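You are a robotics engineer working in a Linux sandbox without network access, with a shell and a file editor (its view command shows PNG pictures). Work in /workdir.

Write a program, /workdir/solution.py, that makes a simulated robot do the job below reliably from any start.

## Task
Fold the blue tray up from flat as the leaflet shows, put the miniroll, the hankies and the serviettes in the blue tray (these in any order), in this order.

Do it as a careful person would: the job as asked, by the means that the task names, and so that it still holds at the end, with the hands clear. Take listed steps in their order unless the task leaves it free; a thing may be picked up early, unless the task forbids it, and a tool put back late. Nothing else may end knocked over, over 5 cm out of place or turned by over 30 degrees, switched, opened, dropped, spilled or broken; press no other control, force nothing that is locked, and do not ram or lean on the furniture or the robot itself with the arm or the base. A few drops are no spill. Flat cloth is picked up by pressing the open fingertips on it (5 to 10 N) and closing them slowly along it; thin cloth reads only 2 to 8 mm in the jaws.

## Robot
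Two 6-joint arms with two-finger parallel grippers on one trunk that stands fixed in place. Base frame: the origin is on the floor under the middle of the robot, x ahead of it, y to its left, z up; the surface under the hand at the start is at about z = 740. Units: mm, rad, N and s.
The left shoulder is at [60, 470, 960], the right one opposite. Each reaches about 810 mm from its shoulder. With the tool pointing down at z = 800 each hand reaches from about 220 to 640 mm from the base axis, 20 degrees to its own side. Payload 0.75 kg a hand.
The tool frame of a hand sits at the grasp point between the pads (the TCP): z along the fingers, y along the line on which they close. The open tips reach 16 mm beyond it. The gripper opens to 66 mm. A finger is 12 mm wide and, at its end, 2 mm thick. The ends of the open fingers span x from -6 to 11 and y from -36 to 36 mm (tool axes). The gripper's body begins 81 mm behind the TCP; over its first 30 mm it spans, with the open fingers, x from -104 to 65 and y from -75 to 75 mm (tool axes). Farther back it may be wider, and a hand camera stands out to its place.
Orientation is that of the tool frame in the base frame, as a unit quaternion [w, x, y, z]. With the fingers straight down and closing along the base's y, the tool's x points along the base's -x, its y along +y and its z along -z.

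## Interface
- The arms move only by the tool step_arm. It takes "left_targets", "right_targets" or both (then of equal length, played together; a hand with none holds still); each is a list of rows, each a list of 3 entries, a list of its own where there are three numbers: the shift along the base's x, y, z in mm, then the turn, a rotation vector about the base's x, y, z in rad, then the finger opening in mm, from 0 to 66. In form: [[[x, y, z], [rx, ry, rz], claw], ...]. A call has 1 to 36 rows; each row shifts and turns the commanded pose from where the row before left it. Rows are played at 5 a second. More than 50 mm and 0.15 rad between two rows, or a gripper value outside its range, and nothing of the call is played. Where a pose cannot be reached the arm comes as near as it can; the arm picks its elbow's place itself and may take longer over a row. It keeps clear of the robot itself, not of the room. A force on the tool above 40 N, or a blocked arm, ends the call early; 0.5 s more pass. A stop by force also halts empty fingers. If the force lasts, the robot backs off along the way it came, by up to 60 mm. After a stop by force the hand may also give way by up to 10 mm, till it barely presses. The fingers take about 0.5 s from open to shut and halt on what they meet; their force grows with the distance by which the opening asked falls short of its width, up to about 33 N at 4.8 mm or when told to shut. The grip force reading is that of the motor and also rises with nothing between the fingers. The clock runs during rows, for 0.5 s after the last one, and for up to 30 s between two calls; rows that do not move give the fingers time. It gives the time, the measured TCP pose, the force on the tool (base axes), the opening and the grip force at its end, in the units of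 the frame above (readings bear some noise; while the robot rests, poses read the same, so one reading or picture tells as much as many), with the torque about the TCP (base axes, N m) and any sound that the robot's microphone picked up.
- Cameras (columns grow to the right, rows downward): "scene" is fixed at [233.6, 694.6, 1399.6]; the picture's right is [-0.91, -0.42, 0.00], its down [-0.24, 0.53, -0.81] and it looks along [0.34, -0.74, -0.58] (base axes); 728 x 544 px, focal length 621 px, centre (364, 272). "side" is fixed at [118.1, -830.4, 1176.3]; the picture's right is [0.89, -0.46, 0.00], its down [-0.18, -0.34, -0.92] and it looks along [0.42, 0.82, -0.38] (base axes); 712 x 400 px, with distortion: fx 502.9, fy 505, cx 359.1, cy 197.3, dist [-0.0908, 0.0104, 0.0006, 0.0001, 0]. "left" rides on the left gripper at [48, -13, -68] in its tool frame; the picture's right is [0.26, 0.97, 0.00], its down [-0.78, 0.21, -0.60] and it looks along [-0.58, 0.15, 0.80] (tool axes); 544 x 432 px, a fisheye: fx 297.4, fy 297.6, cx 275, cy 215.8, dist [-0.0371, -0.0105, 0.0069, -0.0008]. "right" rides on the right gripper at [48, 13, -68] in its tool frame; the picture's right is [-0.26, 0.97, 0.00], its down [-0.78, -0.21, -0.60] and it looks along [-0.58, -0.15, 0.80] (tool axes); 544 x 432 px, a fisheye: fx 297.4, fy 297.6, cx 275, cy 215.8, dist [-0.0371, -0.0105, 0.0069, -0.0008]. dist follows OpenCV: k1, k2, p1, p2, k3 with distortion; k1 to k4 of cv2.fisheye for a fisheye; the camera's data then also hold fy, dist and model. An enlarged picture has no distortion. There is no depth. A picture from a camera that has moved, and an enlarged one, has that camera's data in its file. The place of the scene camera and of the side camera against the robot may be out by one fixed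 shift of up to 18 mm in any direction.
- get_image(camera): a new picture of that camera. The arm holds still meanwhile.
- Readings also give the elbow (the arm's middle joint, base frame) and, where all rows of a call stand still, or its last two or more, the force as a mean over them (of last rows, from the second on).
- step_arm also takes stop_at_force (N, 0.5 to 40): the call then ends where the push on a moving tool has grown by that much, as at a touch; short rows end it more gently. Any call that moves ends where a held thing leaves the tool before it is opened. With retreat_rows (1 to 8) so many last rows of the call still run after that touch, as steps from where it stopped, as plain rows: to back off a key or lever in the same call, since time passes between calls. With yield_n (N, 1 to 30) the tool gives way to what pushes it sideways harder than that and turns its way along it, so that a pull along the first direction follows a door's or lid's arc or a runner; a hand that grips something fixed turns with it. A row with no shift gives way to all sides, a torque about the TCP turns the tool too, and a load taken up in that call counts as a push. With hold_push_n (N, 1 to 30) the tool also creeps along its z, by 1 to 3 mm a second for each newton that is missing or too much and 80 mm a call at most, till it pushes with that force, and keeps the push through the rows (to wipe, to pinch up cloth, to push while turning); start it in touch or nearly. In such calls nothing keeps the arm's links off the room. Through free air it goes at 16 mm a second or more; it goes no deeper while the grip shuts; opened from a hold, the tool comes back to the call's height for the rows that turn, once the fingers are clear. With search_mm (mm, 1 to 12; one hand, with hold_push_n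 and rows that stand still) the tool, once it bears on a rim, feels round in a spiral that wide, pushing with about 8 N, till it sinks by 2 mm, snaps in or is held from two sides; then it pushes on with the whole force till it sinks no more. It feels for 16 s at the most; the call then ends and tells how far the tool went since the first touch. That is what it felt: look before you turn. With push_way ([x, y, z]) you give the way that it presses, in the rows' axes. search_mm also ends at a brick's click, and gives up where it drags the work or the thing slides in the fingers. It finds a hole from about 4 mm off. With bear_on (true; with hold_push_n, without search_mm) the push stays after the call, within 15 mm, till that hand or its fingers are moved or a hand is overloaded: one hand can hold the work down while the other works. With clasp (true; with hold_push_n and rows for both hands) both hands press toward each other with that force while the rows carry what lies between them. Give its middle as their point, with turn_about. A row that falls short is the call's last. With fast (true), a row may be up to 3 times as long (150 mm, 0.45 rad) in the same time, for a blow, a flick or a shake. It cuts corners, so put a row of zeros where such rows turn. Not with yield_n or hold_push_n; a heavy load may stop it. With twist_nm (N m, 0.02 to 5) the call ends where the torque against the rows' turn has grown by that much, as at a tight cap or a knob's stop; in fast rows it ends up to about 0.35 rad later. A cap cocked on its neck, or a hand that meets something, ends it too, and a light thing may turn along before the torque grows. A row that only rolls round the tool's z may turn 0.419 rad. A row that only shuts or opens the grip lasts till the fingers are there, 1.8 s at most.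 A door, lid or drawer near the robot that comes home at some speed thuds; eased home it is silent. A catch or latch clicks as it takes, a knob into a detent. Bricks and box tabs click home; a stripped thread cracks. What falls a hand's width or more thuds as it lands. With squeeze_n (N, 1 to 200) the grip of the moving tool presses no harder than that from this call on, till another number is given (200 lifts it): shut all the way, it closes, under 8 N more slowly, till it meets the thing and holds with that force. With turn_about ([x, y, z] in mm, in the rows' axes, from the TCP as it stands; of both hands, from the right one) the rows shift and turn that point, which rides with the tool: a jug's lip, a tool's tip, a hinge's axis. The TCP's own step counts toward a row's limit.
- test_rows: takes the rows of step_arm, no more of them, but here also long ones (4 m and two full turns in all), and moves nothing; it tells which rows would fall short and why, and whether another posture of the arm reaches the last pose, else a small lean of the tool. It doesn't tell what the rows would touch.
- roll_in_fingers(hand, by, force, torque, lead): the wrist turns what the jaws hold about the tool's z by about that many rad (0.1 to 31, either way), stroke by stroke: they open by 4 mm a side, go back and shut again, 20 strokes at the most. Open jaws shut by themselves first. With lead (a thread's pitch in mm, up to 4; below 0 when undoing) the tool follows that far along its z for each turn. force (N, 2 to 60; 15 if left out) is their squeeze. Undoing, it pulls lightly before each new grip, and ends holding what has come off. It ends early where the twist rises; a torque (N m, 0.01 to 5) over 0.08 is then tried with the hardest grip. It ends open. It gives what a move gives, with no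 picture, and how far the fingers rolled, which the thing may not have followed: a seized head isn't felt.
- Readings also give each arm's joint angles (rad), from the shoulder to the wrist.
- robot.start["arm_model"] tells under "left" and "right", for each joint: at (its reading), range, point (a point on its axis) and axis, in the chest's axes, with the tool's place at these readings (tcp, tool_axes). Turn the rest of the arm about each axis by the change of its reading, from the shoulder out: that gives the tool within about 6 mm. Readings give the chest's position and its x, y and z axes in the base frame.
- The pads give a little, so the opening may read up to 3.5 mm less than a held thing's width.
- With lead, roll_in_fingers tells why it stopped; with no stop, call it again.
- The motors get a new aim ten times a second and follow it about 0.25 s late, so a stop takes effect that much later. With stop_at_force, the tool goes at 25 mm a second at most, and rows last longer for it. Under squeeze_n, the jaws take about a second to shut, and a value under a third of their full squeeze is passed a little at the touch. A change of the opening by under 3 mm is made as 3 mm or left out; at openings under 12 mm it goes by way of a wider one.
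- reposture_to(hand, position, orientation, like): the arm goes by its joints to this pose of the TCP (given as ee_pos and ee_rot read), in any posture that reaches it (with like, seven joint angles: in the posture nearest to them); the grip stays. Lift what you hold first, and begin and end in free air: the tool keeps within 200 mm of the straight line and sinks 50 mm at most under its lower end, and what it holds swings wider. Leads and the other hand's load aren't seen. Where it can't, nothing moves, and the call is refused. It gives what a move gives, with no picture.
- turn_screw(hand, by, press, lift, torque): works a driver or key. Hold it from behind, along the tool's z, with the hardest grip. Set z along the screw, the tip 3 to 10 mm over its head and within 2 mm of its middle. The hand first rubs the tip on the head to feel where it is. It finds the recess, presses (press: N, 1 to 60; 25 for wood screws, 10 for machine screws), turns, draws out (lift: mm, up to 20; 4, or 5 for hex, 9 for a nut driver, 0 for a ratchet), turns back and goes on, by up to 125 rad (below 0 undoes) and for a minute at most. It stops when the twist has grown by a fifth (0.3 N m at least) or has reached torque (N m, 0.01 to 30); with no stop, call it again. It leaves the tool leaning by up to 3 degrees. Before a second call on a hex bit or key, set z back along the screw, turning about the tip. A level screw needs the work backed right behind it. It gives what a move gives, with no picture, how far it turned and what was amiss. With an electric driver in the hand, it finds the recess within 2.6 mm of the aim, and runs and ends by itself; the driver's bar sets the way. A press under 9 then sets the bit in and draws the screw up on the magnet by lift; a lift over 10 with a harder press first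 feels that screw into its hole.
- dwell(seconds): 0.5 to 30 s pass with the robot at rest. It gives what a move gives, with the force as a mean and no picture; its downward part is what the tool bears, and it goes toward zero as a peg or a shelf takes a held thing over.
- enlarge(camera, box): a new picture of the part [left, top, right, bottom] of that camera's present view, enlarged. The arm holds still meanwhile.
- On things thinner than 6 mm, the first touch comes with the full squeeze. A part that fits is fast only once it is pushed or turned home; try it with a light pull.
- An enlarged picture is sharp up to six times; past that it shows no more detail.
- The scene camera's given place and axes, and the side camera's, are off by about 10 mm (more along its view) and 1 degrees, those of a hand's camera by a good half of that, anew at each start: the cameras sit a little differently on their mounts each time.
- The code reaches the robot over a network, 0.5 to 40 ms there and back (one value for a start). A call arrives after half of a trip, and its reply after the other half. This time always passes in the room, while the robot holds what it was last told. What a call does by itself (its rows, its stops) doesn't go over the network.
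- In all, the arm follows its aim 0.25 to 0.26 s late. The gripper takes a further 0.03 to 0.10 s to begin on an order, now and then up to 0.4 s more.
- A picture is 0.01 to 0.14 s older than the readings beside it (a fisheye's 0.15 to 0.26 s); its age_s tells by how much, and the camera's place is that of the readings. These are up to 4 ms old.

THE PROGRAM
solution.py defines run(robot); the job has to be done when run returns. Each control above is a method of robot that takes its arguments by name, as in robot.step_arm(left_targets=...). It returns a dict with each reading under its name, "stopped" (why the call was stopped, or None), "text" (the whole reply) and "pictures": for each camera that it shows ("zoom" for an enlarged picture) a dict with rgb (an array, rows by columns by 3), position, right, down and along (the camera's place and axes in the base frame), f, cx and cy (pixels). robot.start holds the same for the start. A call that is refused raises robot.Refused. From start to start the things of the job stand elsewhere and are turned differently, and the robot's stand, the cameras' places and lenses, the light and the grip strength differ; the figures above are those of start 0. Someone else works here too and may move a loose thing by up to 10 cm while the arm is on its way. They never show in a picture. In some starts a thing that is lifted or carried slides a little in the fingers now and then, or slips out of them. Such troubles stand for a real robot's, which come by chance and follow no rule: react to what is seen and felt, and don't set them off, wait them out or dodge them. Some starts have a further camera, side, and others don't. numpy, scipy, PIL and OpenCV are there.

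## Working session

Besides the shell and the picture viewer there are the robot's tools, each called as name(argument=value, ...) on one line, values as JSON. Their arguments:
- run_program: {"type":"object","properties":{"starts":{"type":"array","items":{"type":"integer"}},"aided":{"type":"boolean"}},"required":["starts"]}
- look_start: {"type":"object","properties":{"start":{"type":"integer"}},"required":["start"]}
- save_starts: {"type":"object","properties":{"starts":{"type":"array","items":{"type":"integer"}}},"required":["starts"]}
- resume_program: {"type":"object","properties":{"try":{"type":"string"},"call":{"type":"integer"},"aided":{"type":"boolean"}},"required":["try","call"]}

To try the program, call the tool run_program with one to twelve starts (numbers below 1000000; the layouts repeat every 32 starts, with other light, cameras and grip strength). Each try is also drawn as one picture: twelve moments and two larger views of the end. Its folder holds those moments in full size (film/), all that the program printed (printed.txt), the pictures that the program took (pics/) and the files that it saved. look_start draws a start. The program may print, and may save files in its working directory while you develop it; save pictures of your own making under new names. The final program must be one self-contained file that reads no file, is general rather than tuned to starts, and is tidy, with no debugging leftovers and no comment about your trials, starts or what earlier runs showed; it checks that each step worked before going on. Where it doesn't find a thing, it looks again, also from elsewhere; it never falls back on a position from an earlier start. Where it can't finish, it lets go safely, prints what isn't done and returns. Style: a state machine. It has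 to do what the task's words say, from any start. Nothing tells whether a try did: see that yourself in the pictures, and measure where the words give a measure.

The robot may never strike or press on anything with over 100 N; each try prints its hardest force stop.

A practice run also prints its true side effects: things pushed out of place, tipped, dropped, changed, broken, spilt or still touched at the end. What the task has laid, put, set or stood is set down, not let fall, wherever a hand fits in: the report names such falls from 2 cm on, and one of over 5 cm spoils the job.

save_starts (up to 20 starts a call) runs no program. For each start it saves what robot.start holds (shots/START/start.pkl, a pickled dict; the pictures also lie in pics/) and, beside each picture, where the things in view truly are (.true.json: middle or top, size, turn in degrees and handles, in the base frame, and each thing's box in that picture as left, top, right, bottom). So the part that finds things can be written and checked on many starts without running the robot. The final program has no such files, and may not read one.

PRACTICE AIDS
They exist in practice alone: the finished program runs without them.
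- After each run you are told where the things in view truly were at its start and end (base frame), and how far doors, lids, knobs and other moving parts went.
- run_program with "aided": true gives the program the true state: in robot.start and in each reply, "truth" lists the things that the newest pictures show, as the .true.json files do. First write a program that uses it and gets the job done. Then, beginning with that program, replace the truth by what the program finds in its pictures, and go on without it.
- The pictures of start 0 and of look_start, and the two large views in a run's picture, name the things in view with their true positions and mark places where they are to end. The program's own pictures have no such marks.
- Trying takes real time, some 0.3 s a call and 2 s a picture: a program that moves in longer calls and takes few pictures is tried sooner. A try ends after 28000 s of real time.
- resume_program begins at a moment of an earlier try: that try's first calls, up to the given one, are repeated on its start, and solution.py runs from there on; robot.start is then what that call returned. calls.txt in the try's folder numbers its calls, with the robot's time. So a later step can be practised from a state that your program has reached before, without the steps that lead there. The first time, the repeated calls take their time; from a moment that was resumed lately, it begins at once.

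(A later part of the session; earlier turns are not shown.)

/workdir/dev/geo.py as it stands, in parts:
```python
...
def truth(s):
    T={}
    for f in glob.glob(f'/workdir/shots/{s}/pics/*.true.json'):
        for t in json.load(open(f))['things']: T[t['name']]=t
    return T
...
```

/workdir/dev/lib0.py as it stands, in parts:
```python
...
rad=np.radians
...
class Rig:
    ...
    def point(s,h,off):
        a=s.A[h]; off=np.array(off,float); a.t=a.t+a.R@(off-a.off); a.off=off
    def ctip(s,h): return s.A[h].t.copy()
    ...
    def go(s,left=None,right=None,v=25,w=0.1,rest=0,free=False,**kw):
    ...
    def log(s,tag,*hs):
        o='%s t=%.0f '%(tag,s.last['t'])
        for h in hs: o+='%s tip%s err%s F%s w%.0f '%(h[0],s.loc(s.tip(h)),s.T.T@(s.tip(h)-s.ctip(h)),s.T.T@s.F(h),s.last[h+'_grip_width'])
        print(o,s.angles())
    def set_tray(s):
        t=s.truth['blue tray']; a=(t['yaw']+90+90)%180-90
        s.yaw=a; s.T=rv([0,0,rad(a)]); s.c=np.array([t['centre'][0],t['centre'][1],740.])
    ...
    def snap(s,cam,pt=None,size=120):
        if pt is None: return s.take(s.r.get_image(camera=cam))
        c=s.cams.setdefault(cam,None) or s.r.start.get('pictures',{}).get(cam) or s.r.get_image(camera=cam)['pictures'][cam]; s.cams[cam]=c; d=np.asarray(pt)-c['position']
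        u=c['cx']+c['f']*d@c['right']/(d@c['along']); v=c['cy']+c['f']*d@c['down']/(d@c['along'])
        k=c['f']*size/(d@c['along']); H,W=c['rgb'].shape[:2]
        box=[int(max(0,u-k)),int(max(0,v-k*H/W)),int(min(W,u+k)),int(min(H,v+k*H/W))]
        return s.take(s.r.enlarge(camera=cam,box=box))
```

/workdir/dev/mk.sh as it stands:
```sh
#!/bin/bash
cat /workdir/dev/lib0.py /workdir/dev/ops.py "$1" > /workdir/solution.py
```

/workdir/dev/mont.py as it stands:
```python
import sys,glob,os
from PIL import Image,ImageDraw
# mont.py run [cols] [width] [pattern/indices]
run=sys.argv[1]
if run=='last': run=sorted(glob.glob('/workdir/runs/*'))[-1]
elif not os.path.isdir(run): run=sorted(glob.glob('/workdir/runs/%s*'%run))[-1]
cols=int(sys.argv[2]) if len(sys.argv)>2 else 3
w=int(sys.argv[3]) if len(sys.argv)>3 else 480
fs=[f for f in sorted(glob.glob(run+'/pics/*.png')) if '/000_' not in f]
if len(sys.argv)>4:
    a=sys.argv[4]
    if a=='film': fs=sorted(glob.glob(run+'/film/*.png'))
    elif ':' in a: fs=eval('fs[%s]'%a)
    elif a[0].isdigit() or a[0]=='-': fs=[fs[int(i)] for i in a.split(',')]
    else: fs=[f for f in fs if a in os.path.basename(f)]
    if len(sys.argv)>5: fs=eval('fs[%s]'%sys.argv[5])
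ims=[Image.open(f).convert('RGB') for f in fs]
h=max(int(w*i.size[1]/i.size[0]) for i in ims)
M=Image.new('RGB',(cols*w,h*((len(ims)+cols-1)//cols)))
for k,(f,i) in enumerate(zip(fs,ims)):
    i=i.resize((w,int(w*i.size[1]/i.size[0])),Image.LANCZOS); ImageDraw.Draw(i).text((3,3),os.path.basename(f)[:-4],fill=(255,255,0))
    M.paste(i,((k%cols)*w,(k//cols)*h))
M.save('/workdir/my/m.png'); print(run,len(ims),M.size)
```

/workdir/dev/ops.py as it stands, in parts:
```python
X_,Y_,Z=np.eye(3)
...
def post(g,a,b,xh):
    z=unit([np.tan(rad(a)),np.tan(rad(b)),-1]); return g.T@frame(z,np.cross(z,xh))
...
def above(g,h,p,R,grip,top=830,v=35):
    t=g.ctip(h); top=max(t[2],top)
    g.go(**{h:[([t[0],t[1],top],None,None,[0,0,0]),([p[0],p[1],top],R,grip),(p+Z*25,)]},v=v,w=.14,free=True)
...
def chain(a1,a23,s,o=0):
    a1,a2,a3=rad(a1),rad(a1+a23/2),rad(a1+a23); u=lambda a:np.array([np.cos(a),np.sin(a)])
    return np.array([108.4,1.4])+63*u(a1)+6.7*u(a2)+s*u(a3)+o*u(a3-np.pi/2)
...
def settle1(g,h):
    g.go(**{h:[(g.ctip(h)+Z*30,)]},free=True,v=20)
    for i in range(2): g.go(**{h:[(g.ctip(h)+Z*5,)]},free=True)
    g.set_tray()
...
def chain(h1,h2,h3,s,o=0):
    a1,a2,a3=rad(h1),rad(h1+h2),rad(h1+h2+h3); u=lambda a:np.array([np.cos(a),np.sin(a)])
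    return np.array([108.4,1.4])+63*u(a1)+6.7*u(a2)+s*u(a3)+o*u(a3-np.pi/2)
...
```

View /workdir/my/m.png

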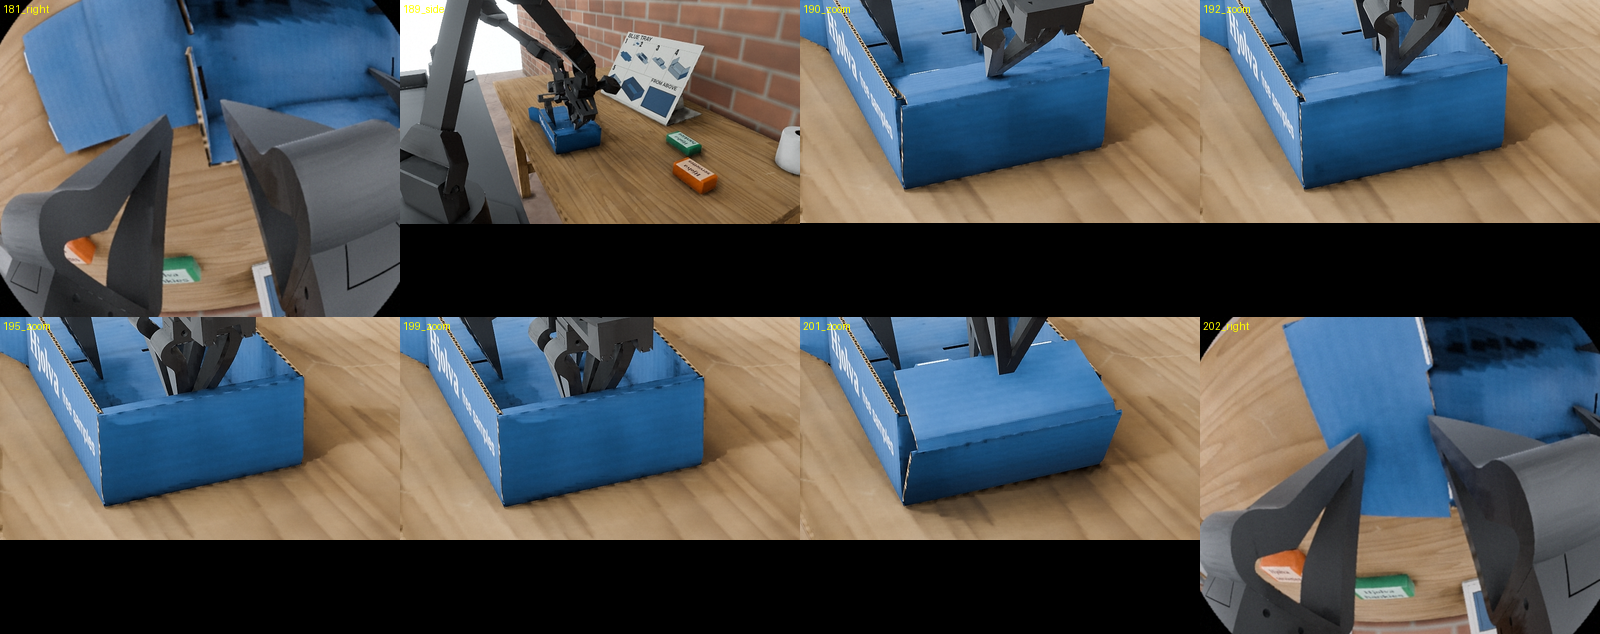

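```bash
cd /workdir
grep -n " 26[0-6]\.[0-9] s" runs/039_start0/calls.txt
cat >> dev/ops.py <<'EOF'
def end(g,h,xh):
    P=g.P; sy=SIDE[h]; g.point(h,[0,0,16])
    RR=lambda l:post(g,0,-sy*l,xh)
    def at(p,l,w): return (P(0,sy*(p[0]+w/2*np.cos(rad(l))),p[1]-w/2*np.sin(rad(l))),RR(l),w)
    face=np.array([np.sin(rad(15)),np.cos(rad(15))])
    o=P(0,sy*250,3); above(g,h,o,RR(30),0,850); g.go(**{h:[(o,)]},v=6,free=True)
    W=[at((238,3),30,0)]+[at(chain(*a,62,3)-14*face,30,0) for a in ((2,6,20),(6,9,25),(15,11,31))]
    g.go(**{h:W},v=5); g.log('end15',h)
    def seg(tag,*K,n=3,pic=True,**kw):
        K=np.array(K,float); W=[]
        for a,b in zip(K,K[1:]):
            for i in range(1,n+1):
                k=a+(b-a)*i/n; t=rad(k[:3].sum()); F=k[6]*(g.T@np.array([0,-sy*np.sin(t),np.cos(t)]))
                W.append(at(chain(*k[:4],2.5),k[4],round(k[5]))+(F,))
        for i in range(3):
            if not g.go(**{h:W},v=7,**kw)['stopped']: break
            W=W[-1:]
        g.log(tag,h)
        if pic: g.snap('side',P(0,sy*100,40),130)
    K=[(20,11,32,48,30,0,0),(35,12,34,42,26,18,0),(52,12,36,34,20,44,0),(70,12,36,26,14,66,0),(88,12,40,18,10,66,2),(90,22,48,12,8,66,5),(88,52,44,12,6,66,6),(88,80,38,13,4,66,6),
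       (90,88,42,28,2,58,2),(90,90,55,42,0,42,1),(90,90,70,46,0,27,0),(90,90,84,46,0,14,0)]
    seg('e1',*K[:5],pic=False); seg('e2',*K[4:6],pic=False); seg('e3',*K[5:7],pic=False); seg('e4',*K[6:8]); seg('e5',*K[7:10]); seg('e6',*K[9:12],pic=False)
    g.go(**{h:[(P(0,sy*105,19),RR(0),0)]},v=3,squeeze_n=14,rest=1); g.log('pinch',h)
    g.go(**{h:[(P(0,sy*105,15),None,None,-Z*8)]},v=2); g.log('seat',h); g.snap('side',P(0,sy*100,40),130)
    g.go(**{h:[(None,None,None,[0,0,0]),(None,None,30),(None,),(g.ctip(h)+Z*70,)]},v=15,squeeze_n=200); g.log('ended'); g.set_tray(); g.snap('side',P(0,sy*100,40),130)
EOF
cat > dev/e16.py <<'EOF'
def run(robot):
    g=Rig(robot); settle1(g,'right'); now=lambda n:g.truth['blue tray '+n]['now']
    end(g,'right',-X_)
    g.snap('right')
EOF
dev/mk.sh dev/e16.py
```

```text
144:144 262.9 s step_arm
145:145 262.9 s get_image
146:146 265.9 s step_arm
```

resume_program(try="039_start0", call=144, aided=true)

```text
start 0: the program ran to its end; ended at 297 s after 25 calls; force stops 6, the hardest at 54 N; side effects: smp tray is still touched; picture: runs/040_start0/film.png
truly, at the start (base frame, mm): blue tray middle [428.0, -38.0, 741.0], turned -92.0 degrees; miniroll middle [532.0, 359.0, 789.0], turned -37.0 degrees; blue tray inside top [432.0, -38.0, 743.0], turned -92.0 degrees; hankies middle [681.0, -271.0, 753.0], turned 89.0 degrees; serviettes middle [589.0, -413.0, 758.0], turned 93.0 degrees; blue tray left front ear middle [338.0, 101.0, 741.0], turned to 0.0 degrees (shut 90.0, open 0.0); blue tray right wall top middle [421.0, -212.0, 741.0], turned to 0.0 degrees (shut 90.0, open 0.0); blue tray right front ear middle [326.0, -168.0, 741.0], turned to 0.0 degrees (shut 90.0, open 0.0); blue tray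 right outer wall middle [422.0, -177.0, 741.0], turned to 0.0 degrees (shut 90.0, open 0.0); blue tray left wall top middle [436.0, 137.0, 741.0], turned to 0.0 degrees (shut 90.0, open 0.0); blue tray right inner wall middle [419.0, -247.0, 741.0], turned to 0.0 degrees (shut 90.0, open 0.0); blue tray left outer wall middle [434.0, 102.0, 741.0], turned to 0.0 degrees (shut 90.0, open 0.0); blue tray left inner wall middle [437.0, 171.0, 741.0], turned to 0.0 degrees (shut 90.0, open 0.0); blue tray front wall middle [330.0, -33.0, 741.0], turned to 0.0 degrees (shut 90.0, open 0.0); blue tray right back ear middle [519.0, -176.0, 741.0], turned to 0.0 degrees (shut 90.0, open 0.0); blue tray left back ear middle [531.0, 93.0, 741.0], turned to 0.0 degrees (shut 90.0, open 0.0)
truly, at the end (base frame, mm): blue tray middle [415.0, 58.0, 741.0], turned -92.0 degrees; miniroll middle [532.0, 359.0, 789.0], turned -37.0 degrees; blue tray inside top [419.0, 57.0, 743.0], turned -92.0 degrees; hankies middle [681.0, -271.0, 753.0], turned 89.0 degrees; serviettes middle [589.0, -413.0, 758.0], turned 93.0 degrees; blue tray right inner wall middle [410.0, -106.0, 810.0], turned to 63.4 degrees (shut 90.0, open 0.0); blue tray right wall top middle [410.0, -107.0, 777.0], turned to 1.5 degrees (shut 90.0, open 0.0); blue tray front wall middle [349.0, 60.0, 773.0], turned to 90.0 degrees (shut 90.0, open 0.0); blue tray back wall middle [481.0, 56.0, 773.0], turned to 90.6 degrees (shut 90.0, open 0.0); blue tray right front ear middle [375.0, -45.0, 772.0], turned to 91.8 degrees (shut 90.0, open 0.0); blue tray right back ear middle [448.0, -49.0, 771.0], turned to 88.3 degrees (shut 90.0, open 0.0); blue tray right outer wall middle [411.0, -77.0, 758.0], turned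 to 32.2 degrees (shut 90.0, open 0.0); blue tray left outer wall middle [419.0, 198.0, 741.0], turned to -0.0 degrees (shut 90.0, open 0.0); blue tray left front ear middle [340.0, 192.0, 772.0], turned to -23.6 degrees (shut 90.0, open 0.0); blue tray left back ear middle [502.0, 185.0, 772.0], turned to -33.6 degrees (shut 90.0, open 0.0); blue tray left wall top middle [420.0, 232.0, 742.0], turned to 0.1 degrees (shut 90.0, open 0.0)
truly, parts that move: blue tray left front ear turns from 90 (shut) to 0 (open) degrees: 0 at the start, -23.7 to 0 on the way, -23.6 at the end; blue tray right wall top turns from 90 (shut) to 0 (open) degrees: 0 at the start, 0 to 14 on the way, 1.5 at the end; blue tray right front ear turns from 90 (shut) to 0 (open) degrees: 0 at the start, -23.7 to 161.5 on the way, 91.8 at the end; blue tray right outer wall turns from 90 (shut) to 0 (open) degrees: 0 at the start, 0 to 66.8 on the way, 32.2 at the end; blue tray left wall top turns from 90 (shut) to 0 (open) degrees: 0 at the start, 0 to 0.1 on the way, 0.1 at the end; blue tray right inner wall turns from 90 (shut) to 0 (open) degrees: 0 at the start, 0 to 108.7 on the way, 63.4 at the end; blue tray left outer wall turns from 90 (shut) to 0 (open) degrees: 0 at the start, 0 to 0.3 on the way, -0 at the end; blue tray left inner wall turns from 90 (shut) to 0 (open) degrees: 0 at the start, -0.1 to 0 on the way, -0.1 at the end
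01.0, -38.0, 741.0] -93.0 t0
e2 t=278 r tip[  -2.8 -128.6   65. ] err[-2.8 -0.4 -7.4] F[-3.3 -6.3  2.8] w66  fw=88.3 bw=88.3 lfe=-23.7 lbe=-33.8 rfe=93.8 rbe=90.3 row=57.0 rwt=12.6 riw=101.9 | [401.0, -38.0, 741.0] -93.0 t0
e3 t=280 r tip[  -2.3 -129.7   62.8] err[-2.3 -3.6 -4.1] F[ -8.  -10.1  16.1] w65  fw=88.3 bw=88.3 lfe=-23.7 lbe=-33.8 rfe=95.5 rbe=92.7 row=54.9 rwt=11.9 riw=107.2 | [401.0, -38.0, 741.0] -93.0 t0
e4 t=281 r tip[  -1.6 -128.6   63.8] err[-1.6 -4.4  3.8] F[-12.5 -10.4  26.2] w65  fw=88.3 bw=88.2 lfe=-23.7 lbe=-33.8 rfe=101.5 rbe=99.1 row=55.8 rwt=11.1 riw=107.8 | [401.0, -38.0, 741.0] -93.0 t0
   !! stopped in row 5 (right hand): the force on the tool passed its limit at 40 N (the readings are from after the stop); the commanded pose is now the measured one
   !! stopped in row 4 (right hand): the force on the tool passed its limit at 40 N (the readings are from after the stop); the commanded pose is now the measured one
   !! stopped in row 5 (right hand): the force on the tool passed its limit at 40 N (the readings are from after the stop); the commanded pose is now the measured one
e5 t=285 r tip[ 10.7 -97.9  63.6] err[0. 0. 0.] F[4.6 5.3 3.1] w44  fw=90.5 bw=90.5 lfe=-23.7 lbe=-33.8 rfe=108.5 rbe=106.1 row=65.2 rwt=8.8 riw=108.7 | [413.0, -22.0, 741.0] -93.0 t0
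   !! stopped in row 5 (right hand): the force on the tool passed its limit at 40 N (the readings are from after the stop); the commanded pose is now the measured one
   !! stopped in row 4 (right hand): the force on the tool passed its limit at 54 N (the readings are from after the stop); the commanded pose is now the measured one
   !! stopped in row 5 (right hand): the force on the tool passed its limit at 44 N (the readings are from after the stop); the commanded pose is now the measured one
e6 t=289 r tip[ 20.3 -97.2  63.7] err[0. 0. 0.] F[-0.3 -3.1  3.3] w14  fw=90.2 bw=90.6 lfe=-23.6 lbe=-33.6 rfe=91.8 rbe=88.4 row=50.5 rwt=6.5 riw=104.0 | [415.0, 5.0, 741.0] -90.0 t0
pinch t=293 r tip[  -4.8 -110.2    1.1] err[ -4.8  -5.2 -17.9] F[ 0.7 -0.3  3.6] w0  fw=90.1 bw=90.6 lfe=-23.6 lbe=-33.6 rfe=91.8 rbe=88.4 row=21.7 rwt=2.2 riw=77.3 | [413.0, 46.0, 741.0] -91.0 t0
seat t=294 r tip[  -5.4 -111.2   -1. ] err[ -5.4  -6.2 -16. ] F[ 0.  -1.9 24.5] w0  fw=90.0 bw=90.6 lfe=-23.6 lbe=-33.6 rfe=91.8 rbe=88.4 row=19.8 rwt=2.4 riw=78.5 | [413.0, 46.0, 741.0] -92.0 t0
ended t=297  fw=90.0 bw=90.6 lfe=-23.6 lbe=-33.6 rfe=91.8 rbe=88.3 row=32.2 riw=63.4 | [415.0, 58.0, 741.0] -92.0 t0
```

```bash
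cd /workdir; python3 dev/mont.py last 3 480 -5:
```

```text
/workdir/runs/040_start0 5 (1440, 762)
```

View /workdir/my/m.png

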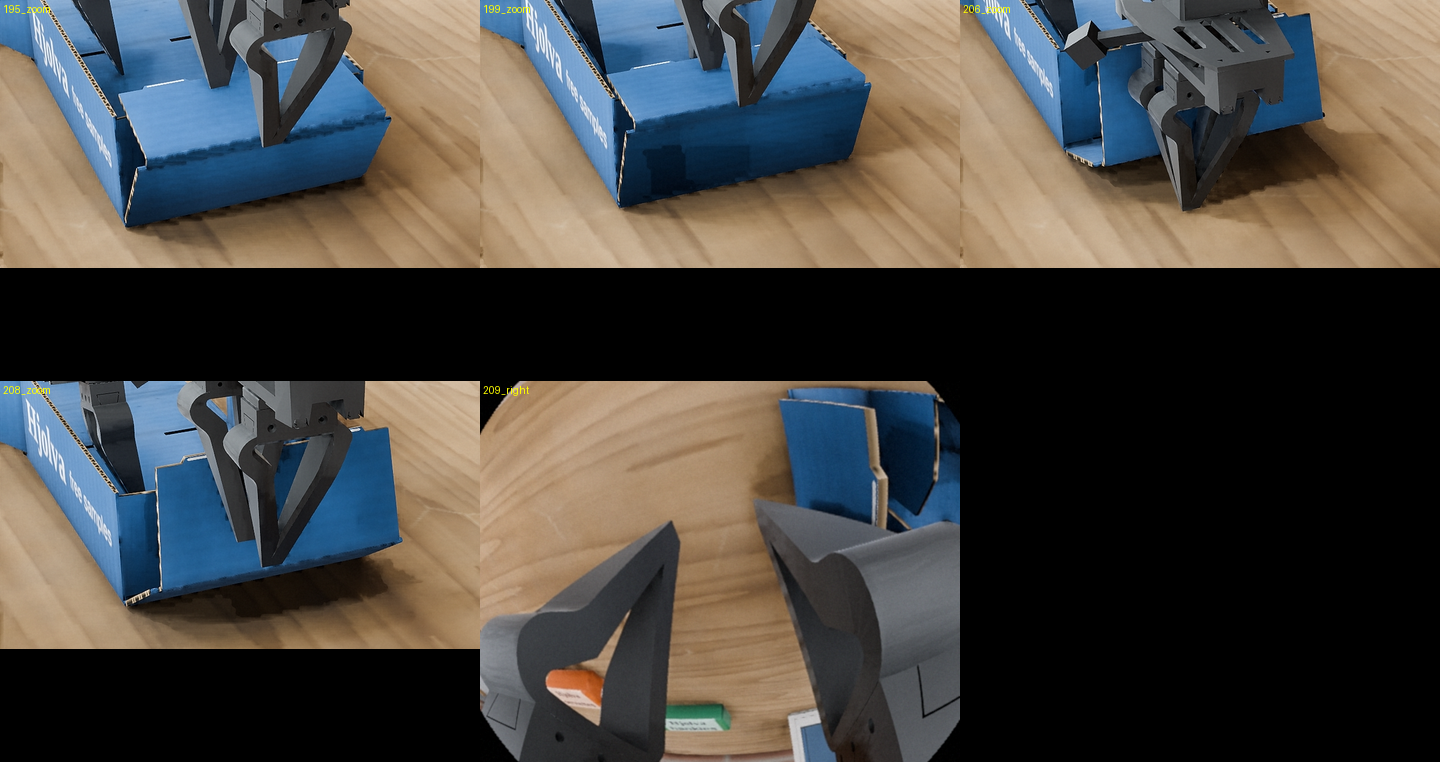

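```bash
cd /workdir
cat >> dev/ops.py <<'EOF'
def end(g,h,xh):
    P=g.P; sy=SIDE[h]; g.point(h,[0,0,16])
    RR=lambda l:post(g,0,-sy*l,xh)
    def at(p,l): return (P(0,sy*p[0],p[1]),RR(l),0)
    o=P(0,sy*250,4); above(g,h,o,RR(30),0,850); g.go(**{h:[(o,)]},v=6,free=True)
    g.go(**{h:[at(p,30) for p in ((234,4),(205,11))]},v=6); g.log('end0',h)
    g.go(**{h:[at(chain(12,8,28,15,3),30)]},v=6); g.log('end1',h); g.snap('side',P(0,sy*100,40),130)
    def seg(tag,*K,n=3,pic=True,**kw):
        K=np.array(K,float); W=[]
        for a,b in zip(K,K[1:]):
            for i in range(1,n+1):
                k=a+(b-a)*i/n; t=rad(k[:3].sum()); F=k[5]*(g.T@np.array([0,-sy*np.sin(t),np.cos(t)]))
                W.append(at(chain(*k[:4],2.5),k[4])+(F,))
        r=g.go(**{h:W},v=7,**kw); g.log(tag,h)
        if pic: g.snap('side',P(0,sy*100,40),130)
        return r['stopped']
    K=[(12,8,28,15,30,0),(30,4,20,15,30,0),(50,3,18,15,30,0),(70,3,18,15,28,0),(90,3,18,15,26,0),(90,13,42,15,25,4),(90,45,40,15,22,5),(88,85,35,16,18,5),
       (90,88,45,28,12,2),(90,90,58,40,2,2),(90,90,72,46,-10,2),(90,90,90,49,-20,4)]
    for tag,a,b,pic in (('e1',0,5,0),('e2',4,6,0),('e3',5,7,0),('e4',6,8,1),('e5',7,10,0),('e6',9,11,0),('e7',10,12,1)):
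        if seg(tag,*K[a:b],pic=pic): break
    else:
        g.go(**{h:[(P(0,sy*101,12),None,None,g.T@Y_*sy*7-Z*3)]},v=2); g.log('seat',h); g.snap('side',P(0,sy*100,40),130)
    g.go(**{h:[(None,None,None,[0,0,0]),(P(0,sy*75,25),),(P(0,sy*70,130),RR(0))]},v=15); g.log('ended'); g.set_tray(); g.snap('side',P(0,sy*100,40),130)
EOF
dev/mk.sh dev/e16.py
```

```text
(no output)
```

resume_program(try="039_start0", call=144, aided=true)

```text
start 0: the program ran to its end; ended at 291 s after 23 calls; force stops 1, the hardest at 40 N; side effects: smp tray is still touched; picture: runs/041_start0/film.png
truly, at the start (base frame, mm): blue tray middle [428.0, -38.0, 741.0], turned -92.0 degrees; miniroll middle [532.0, 359.0, 789.0], turned -37.0 degrees; blue tray inside top [432.0, -38.0, 743.0], turned -92.0 degrees; hankies middle [681.0, -271.0, 753.0], turned 89.0 degrees; serviettes middle [589.0, -413.0, 758.0], turned 93.0 degrees; blue tray left front ear middle [338.0, 101.0, 741.0], turned to 0.0 degrees (shut 90.0, open 0.0); blue tray right wall top middle [421.0, -212.0, 741.0], turned to 0.0 degrees (shut 90.0, open 0.0); blue tray right front ear middle [326.0, -168.0, 741.0], turned to 0.0 degrees (shut 90.0, open 0.0); blue tray right outer wall middle [422.0, -177.0, 741.0], turned to 0.0 degrees (shut 90.0, open 0.0); blue tray left wall top middle [436.0, 137.0, 741.0], turned to 0.0 degrees (shut 90.0, open 0.0); blue tray right inner wall middle [419.0, -247.0, 741.0], turned to 0.0 degrees (shut 90.0, open 0.0); blue tray left outer wall middle [434.0, 102.0, 741.0], turned to 0.0 degrees (shut 90.0, open 0.0); blue tray left inner wall middle [437.0, 171.0, 741.0], turned to 0.0 degrees (shut 90.0, open 0.0); blue tray front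 wall middle [330.0, -33.0, 741.0], turned to 0.0 degrees (shut 90.0, open 0.0); blue tray right back ear middle [519.0, -176.0, 741.0], turned to 0.0 degrees (shut 90.0, open 0.0); blue tray left back ear middle [531.0, 93.0, 741.0], turned to 0.0 degrees (shut 90.0, open 0.0)
truly, at the end (base frame, mm): blue tray middle [423.0, 84.0, 741.0], turned -99.0 degrees; miniroll middle [532.0, 359.0, 789.0], turned -37.0 degrees; blue tray inside top [427.0, 84.0, 743.0], turned -99.0 degrees; hankies middle [681.0, -271.0, 753.0], turned 89.0 degrees; serviettes middle [589.0, -413.0, 758.0], turned 93.0 degrees; blue tray right back ear middle [443.0, -25.0, 773.0], turned to 89.7 degrees (shut 90.0, open 0.0); blue tray right front ear middle [369.0, -12.0, 773.0], turned to 92.3 degrees (shut 90.0, open 0.0); blue tray back wall middle [489.0, 74.0, 773.0], turned to 88.3 degrees (shut 90.0, open 0.0); blue tray front wall middle [356.0, 95.0, 773.0], turned to 88.3 degrees (shut 90.0, open 0.0); blue tray right outer wall middle [401.0, -54.0, 742.0], turned to 0.2 degrees (shut 90.0, open 0.0); blue tray right inner wall middle [390.0, -122.0, 747.0], turned to 11.1 degrees (shut 90.0, open 0.0); blue tray right wall top middle [395.0, -88.0, 742.0], turned to -1.5 degrees (shut 90.0, open 0.0); blue tray left outer wall middle [445.0, 223.0, 742.0], turned to 0.0 degrees (shut 90.0, open 0.0); blue tray left back ear middle [526.0, 199.0, 771.0], turned to -33.7 degrees (shut 90.0, open 0.0); blue tray left front ear middle [365.0, 228.0, 771.0], turned to -23.6 degrees (shut 90.0, open 0.0); blue tray left wall top middle [451.0, 257.0, 742.0], turned to 0.1 degrees (shut 90.0, open 0.0)
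truly, parts that move: blue tray left front ear turns from 90 (shut) to 0 (open) degrees: 0 at the start, -23.7 to 0 on the way, -23.6 at the end; blue tray right wall top turns from 90 (shut) to 0 (open) degrees: 0 at the start, -4.4 to 9.3 on the way, -1.5 at the end; blue tray right front ear turns from 90 (shut) to 0 (open) degrees: 0 at the start, 0 to 93.8 on the way, 92.3 at the end; blue tray right outer wall turns from 90 (shut) to 0 (open) degrees: 0 at the start, 0 to 12.8 on the way, 0.2 at the end; blue tray left wall top turns from 90 (shut) to 0 (open) degrees: 0 at the start, 0 to 0.1 on the way, 0.1 at the end; blue tray right inner wall turns from 90 (shut) to 0 (open) degrees: 0 at the start, 0 to 31 on the way, 11.1 at the end; blue tray left outer wall turns from 90 (shut) to 0 (open) degrees: 0 at the start, 0 to 0.4 on the way, 0 at the end; blue tray left inner wall turns from 90 (shut) to 0 (open) degrees: 0 at the start, -0.1 to 0 on the way, -0.1 at the end
   !! stopped in row 8 (left hand): the force on the tool passed its limit at 40 N (the readings are from after the stop); the commanded pose is now the measured one
end0 t=272 r tip[  12.8 -231.5    6.8] err[0. 0. 0.] F[ 1.9  0.1 -0.2] w0  fw=88.3 bw=88.3 lfe=-23.7 lbe=-33.8 rfe=93.6 rbe~90.4 riw=18.0 | [407.0, -31.0, 741.0] -92.0 t0
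end1 t=274 r tip[  -4.9 -195.     8.7] err[ -4.9  -6.4 -17.3] F[-1.1 -1.8 -5.3] w0  fw=88.3 bw=88.3 lfe=-23.7 lbe=-33.8 rfe=93.3 rbe=90.2 rwt=1.7 riw=17.7 | [410.0, 5.0, 741.0] -96.0 t0
e1 t=279 r tip[  -5.7 -112.8   63.8] err[ -5.7  -7.8 -22.2] F[-6.9 -5.8  1.2] w0  fw=88.3 bw=88.3 lfe=-23.7 lbe=-33.8 rfe=92.4 rbe=89.7 row=12.8 rwt=9.3 riw=31.0 | [419.0, 62.0, 742.0] -98.0 t0
e2 t=280 r tip[-12.  -99.7  56. ] err[-12.   -3.7 -25.5] F[-5.1 -4.7  1.3] w0  fw=88.3 bw=88.3 lfe=-23.7 lbe=-33.8 rfe=92.3 rbe=89.7 row=9.8 rwt=8.2 riw=29.4 | [422.0, 80.0, 742.0] -100.0 t0
e3 t=282 r tip[ -11.6 -100.7   40.7] err[-11.6 -11.8 -32.2] F[-5.4 -6.   1.2] w0  fw=88.3 bw=88.3 lfe=-23.7 lbe=-33.8 rfe=92.3 rbe=89.7 row=5.6 rwt=5.6 riw=24.4 | [424.0, 88.0, 741.0] -100.0 t0
e4 t=283 r tip[  -7.8 -107.9   27.3] err[ -7.8 -19.3 -32.6] F[-5.6 -5.7  1.9] w0  fw=88.3 bw=88.3 lfe=-23.7 lbe=-33.8 rfe=92.3 rbe=89.7 riw=16.1 | [424.0, 89.0, 741.0] -100.0 t0
e5 t=284 r tip[ -5.2 -92.9   7.6] err[ -5.2 -14.5 -24.2] F[-6.  -6.5  3.5] w0  fw=88.3 bw=88.3 lfe=-23.7 lbe=-33.7 rfe=92.3 rbe=89.7 rwt=-2.1 riw=8.8 | [424.0, 88.0, 742.0] -100.0 t0
e6 t=286 r tip[ -4.8 -94.6   1.4] err[ -4.8  -9.5 -20. ] F[-5.7 -6.4  6.1] w0  fw=88.3 bw=88.3 lfe=-23.7 lbe=-33.7 rfe=92.3 rbe=89.7 rwt=-4.3 riw=4.0 | [424.0, 88.0, 742.0] -100.0 t0
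e7 t=287 r tip[  -2.  -109.1    0.8] err[ -2.   -9.9 -14.6] F[-5.8 -2.5  7.8] w0  fw=88.3 bw=88.3 lfe=-23.7 lbe=-33.7 rfe=92.3 rbe=89.7 rwt=-4.4 riw=4.1 | [422.0, 81.0, 742.0] -99.0 t0
seat t=288 r tip[  -1.5 -111.5    0.4] err[ -1.5 -10.5 -11.6] F[ 1.9 13.5 19.8] w0  fw=88.3 bw=88.3 lfe=-23.7 lbe=-33.7 rfe=92.3 rbe=89.7 rwt=-4.3 riw=4.1 | [421.0, 79.0, 742.0] -99.0 t0
ended t=291  fw=88.3 bw=88.3 lfe=-23.6 lbe=-33.7 rfe=92.3 rbe=89.7 riw=11.1 | [423.0, 84.0, 741.0] -99.0 t0
```

```bash
cd /workdir; head -3 runs/041*/printed.txt | cut -c1-200; python3 dev/mont.py last 3 480 -6:
```

```text
   !! stopped in row 8 (left hand): the force on the tool passed its limit at 40 N (the readings are from after the stop); the commanded pose is now the measured one
end0 t=272 r tip[  12.8 -231.5    6.8] err[0. 0. 0.] F[ 1.9  0.1 -0.2] w0  fw=88.3 bw=88.3 lfe=-23.7 lbe=-33.8 rfe=93.6 rbe~90.4 riw=18.0 | [407.0, -31.0, 741.0] -92.0 t0
end1 t=274 r tip[  -4.9 -195.     8.7] err[ -4.9  -6.4 -17.3] F[-1.1 -1.8 -5.3] w0  fw=88.3 bw=88.3 lfe=-23.7 lbe=-33.8 rfe=93.3 rbe=90.2 rwt=1.7 riw=17.7 | [410.0, 5.0, 741.0] -96.0 t0
/workdir/runs/041_start0 6 (1440, 762)
```

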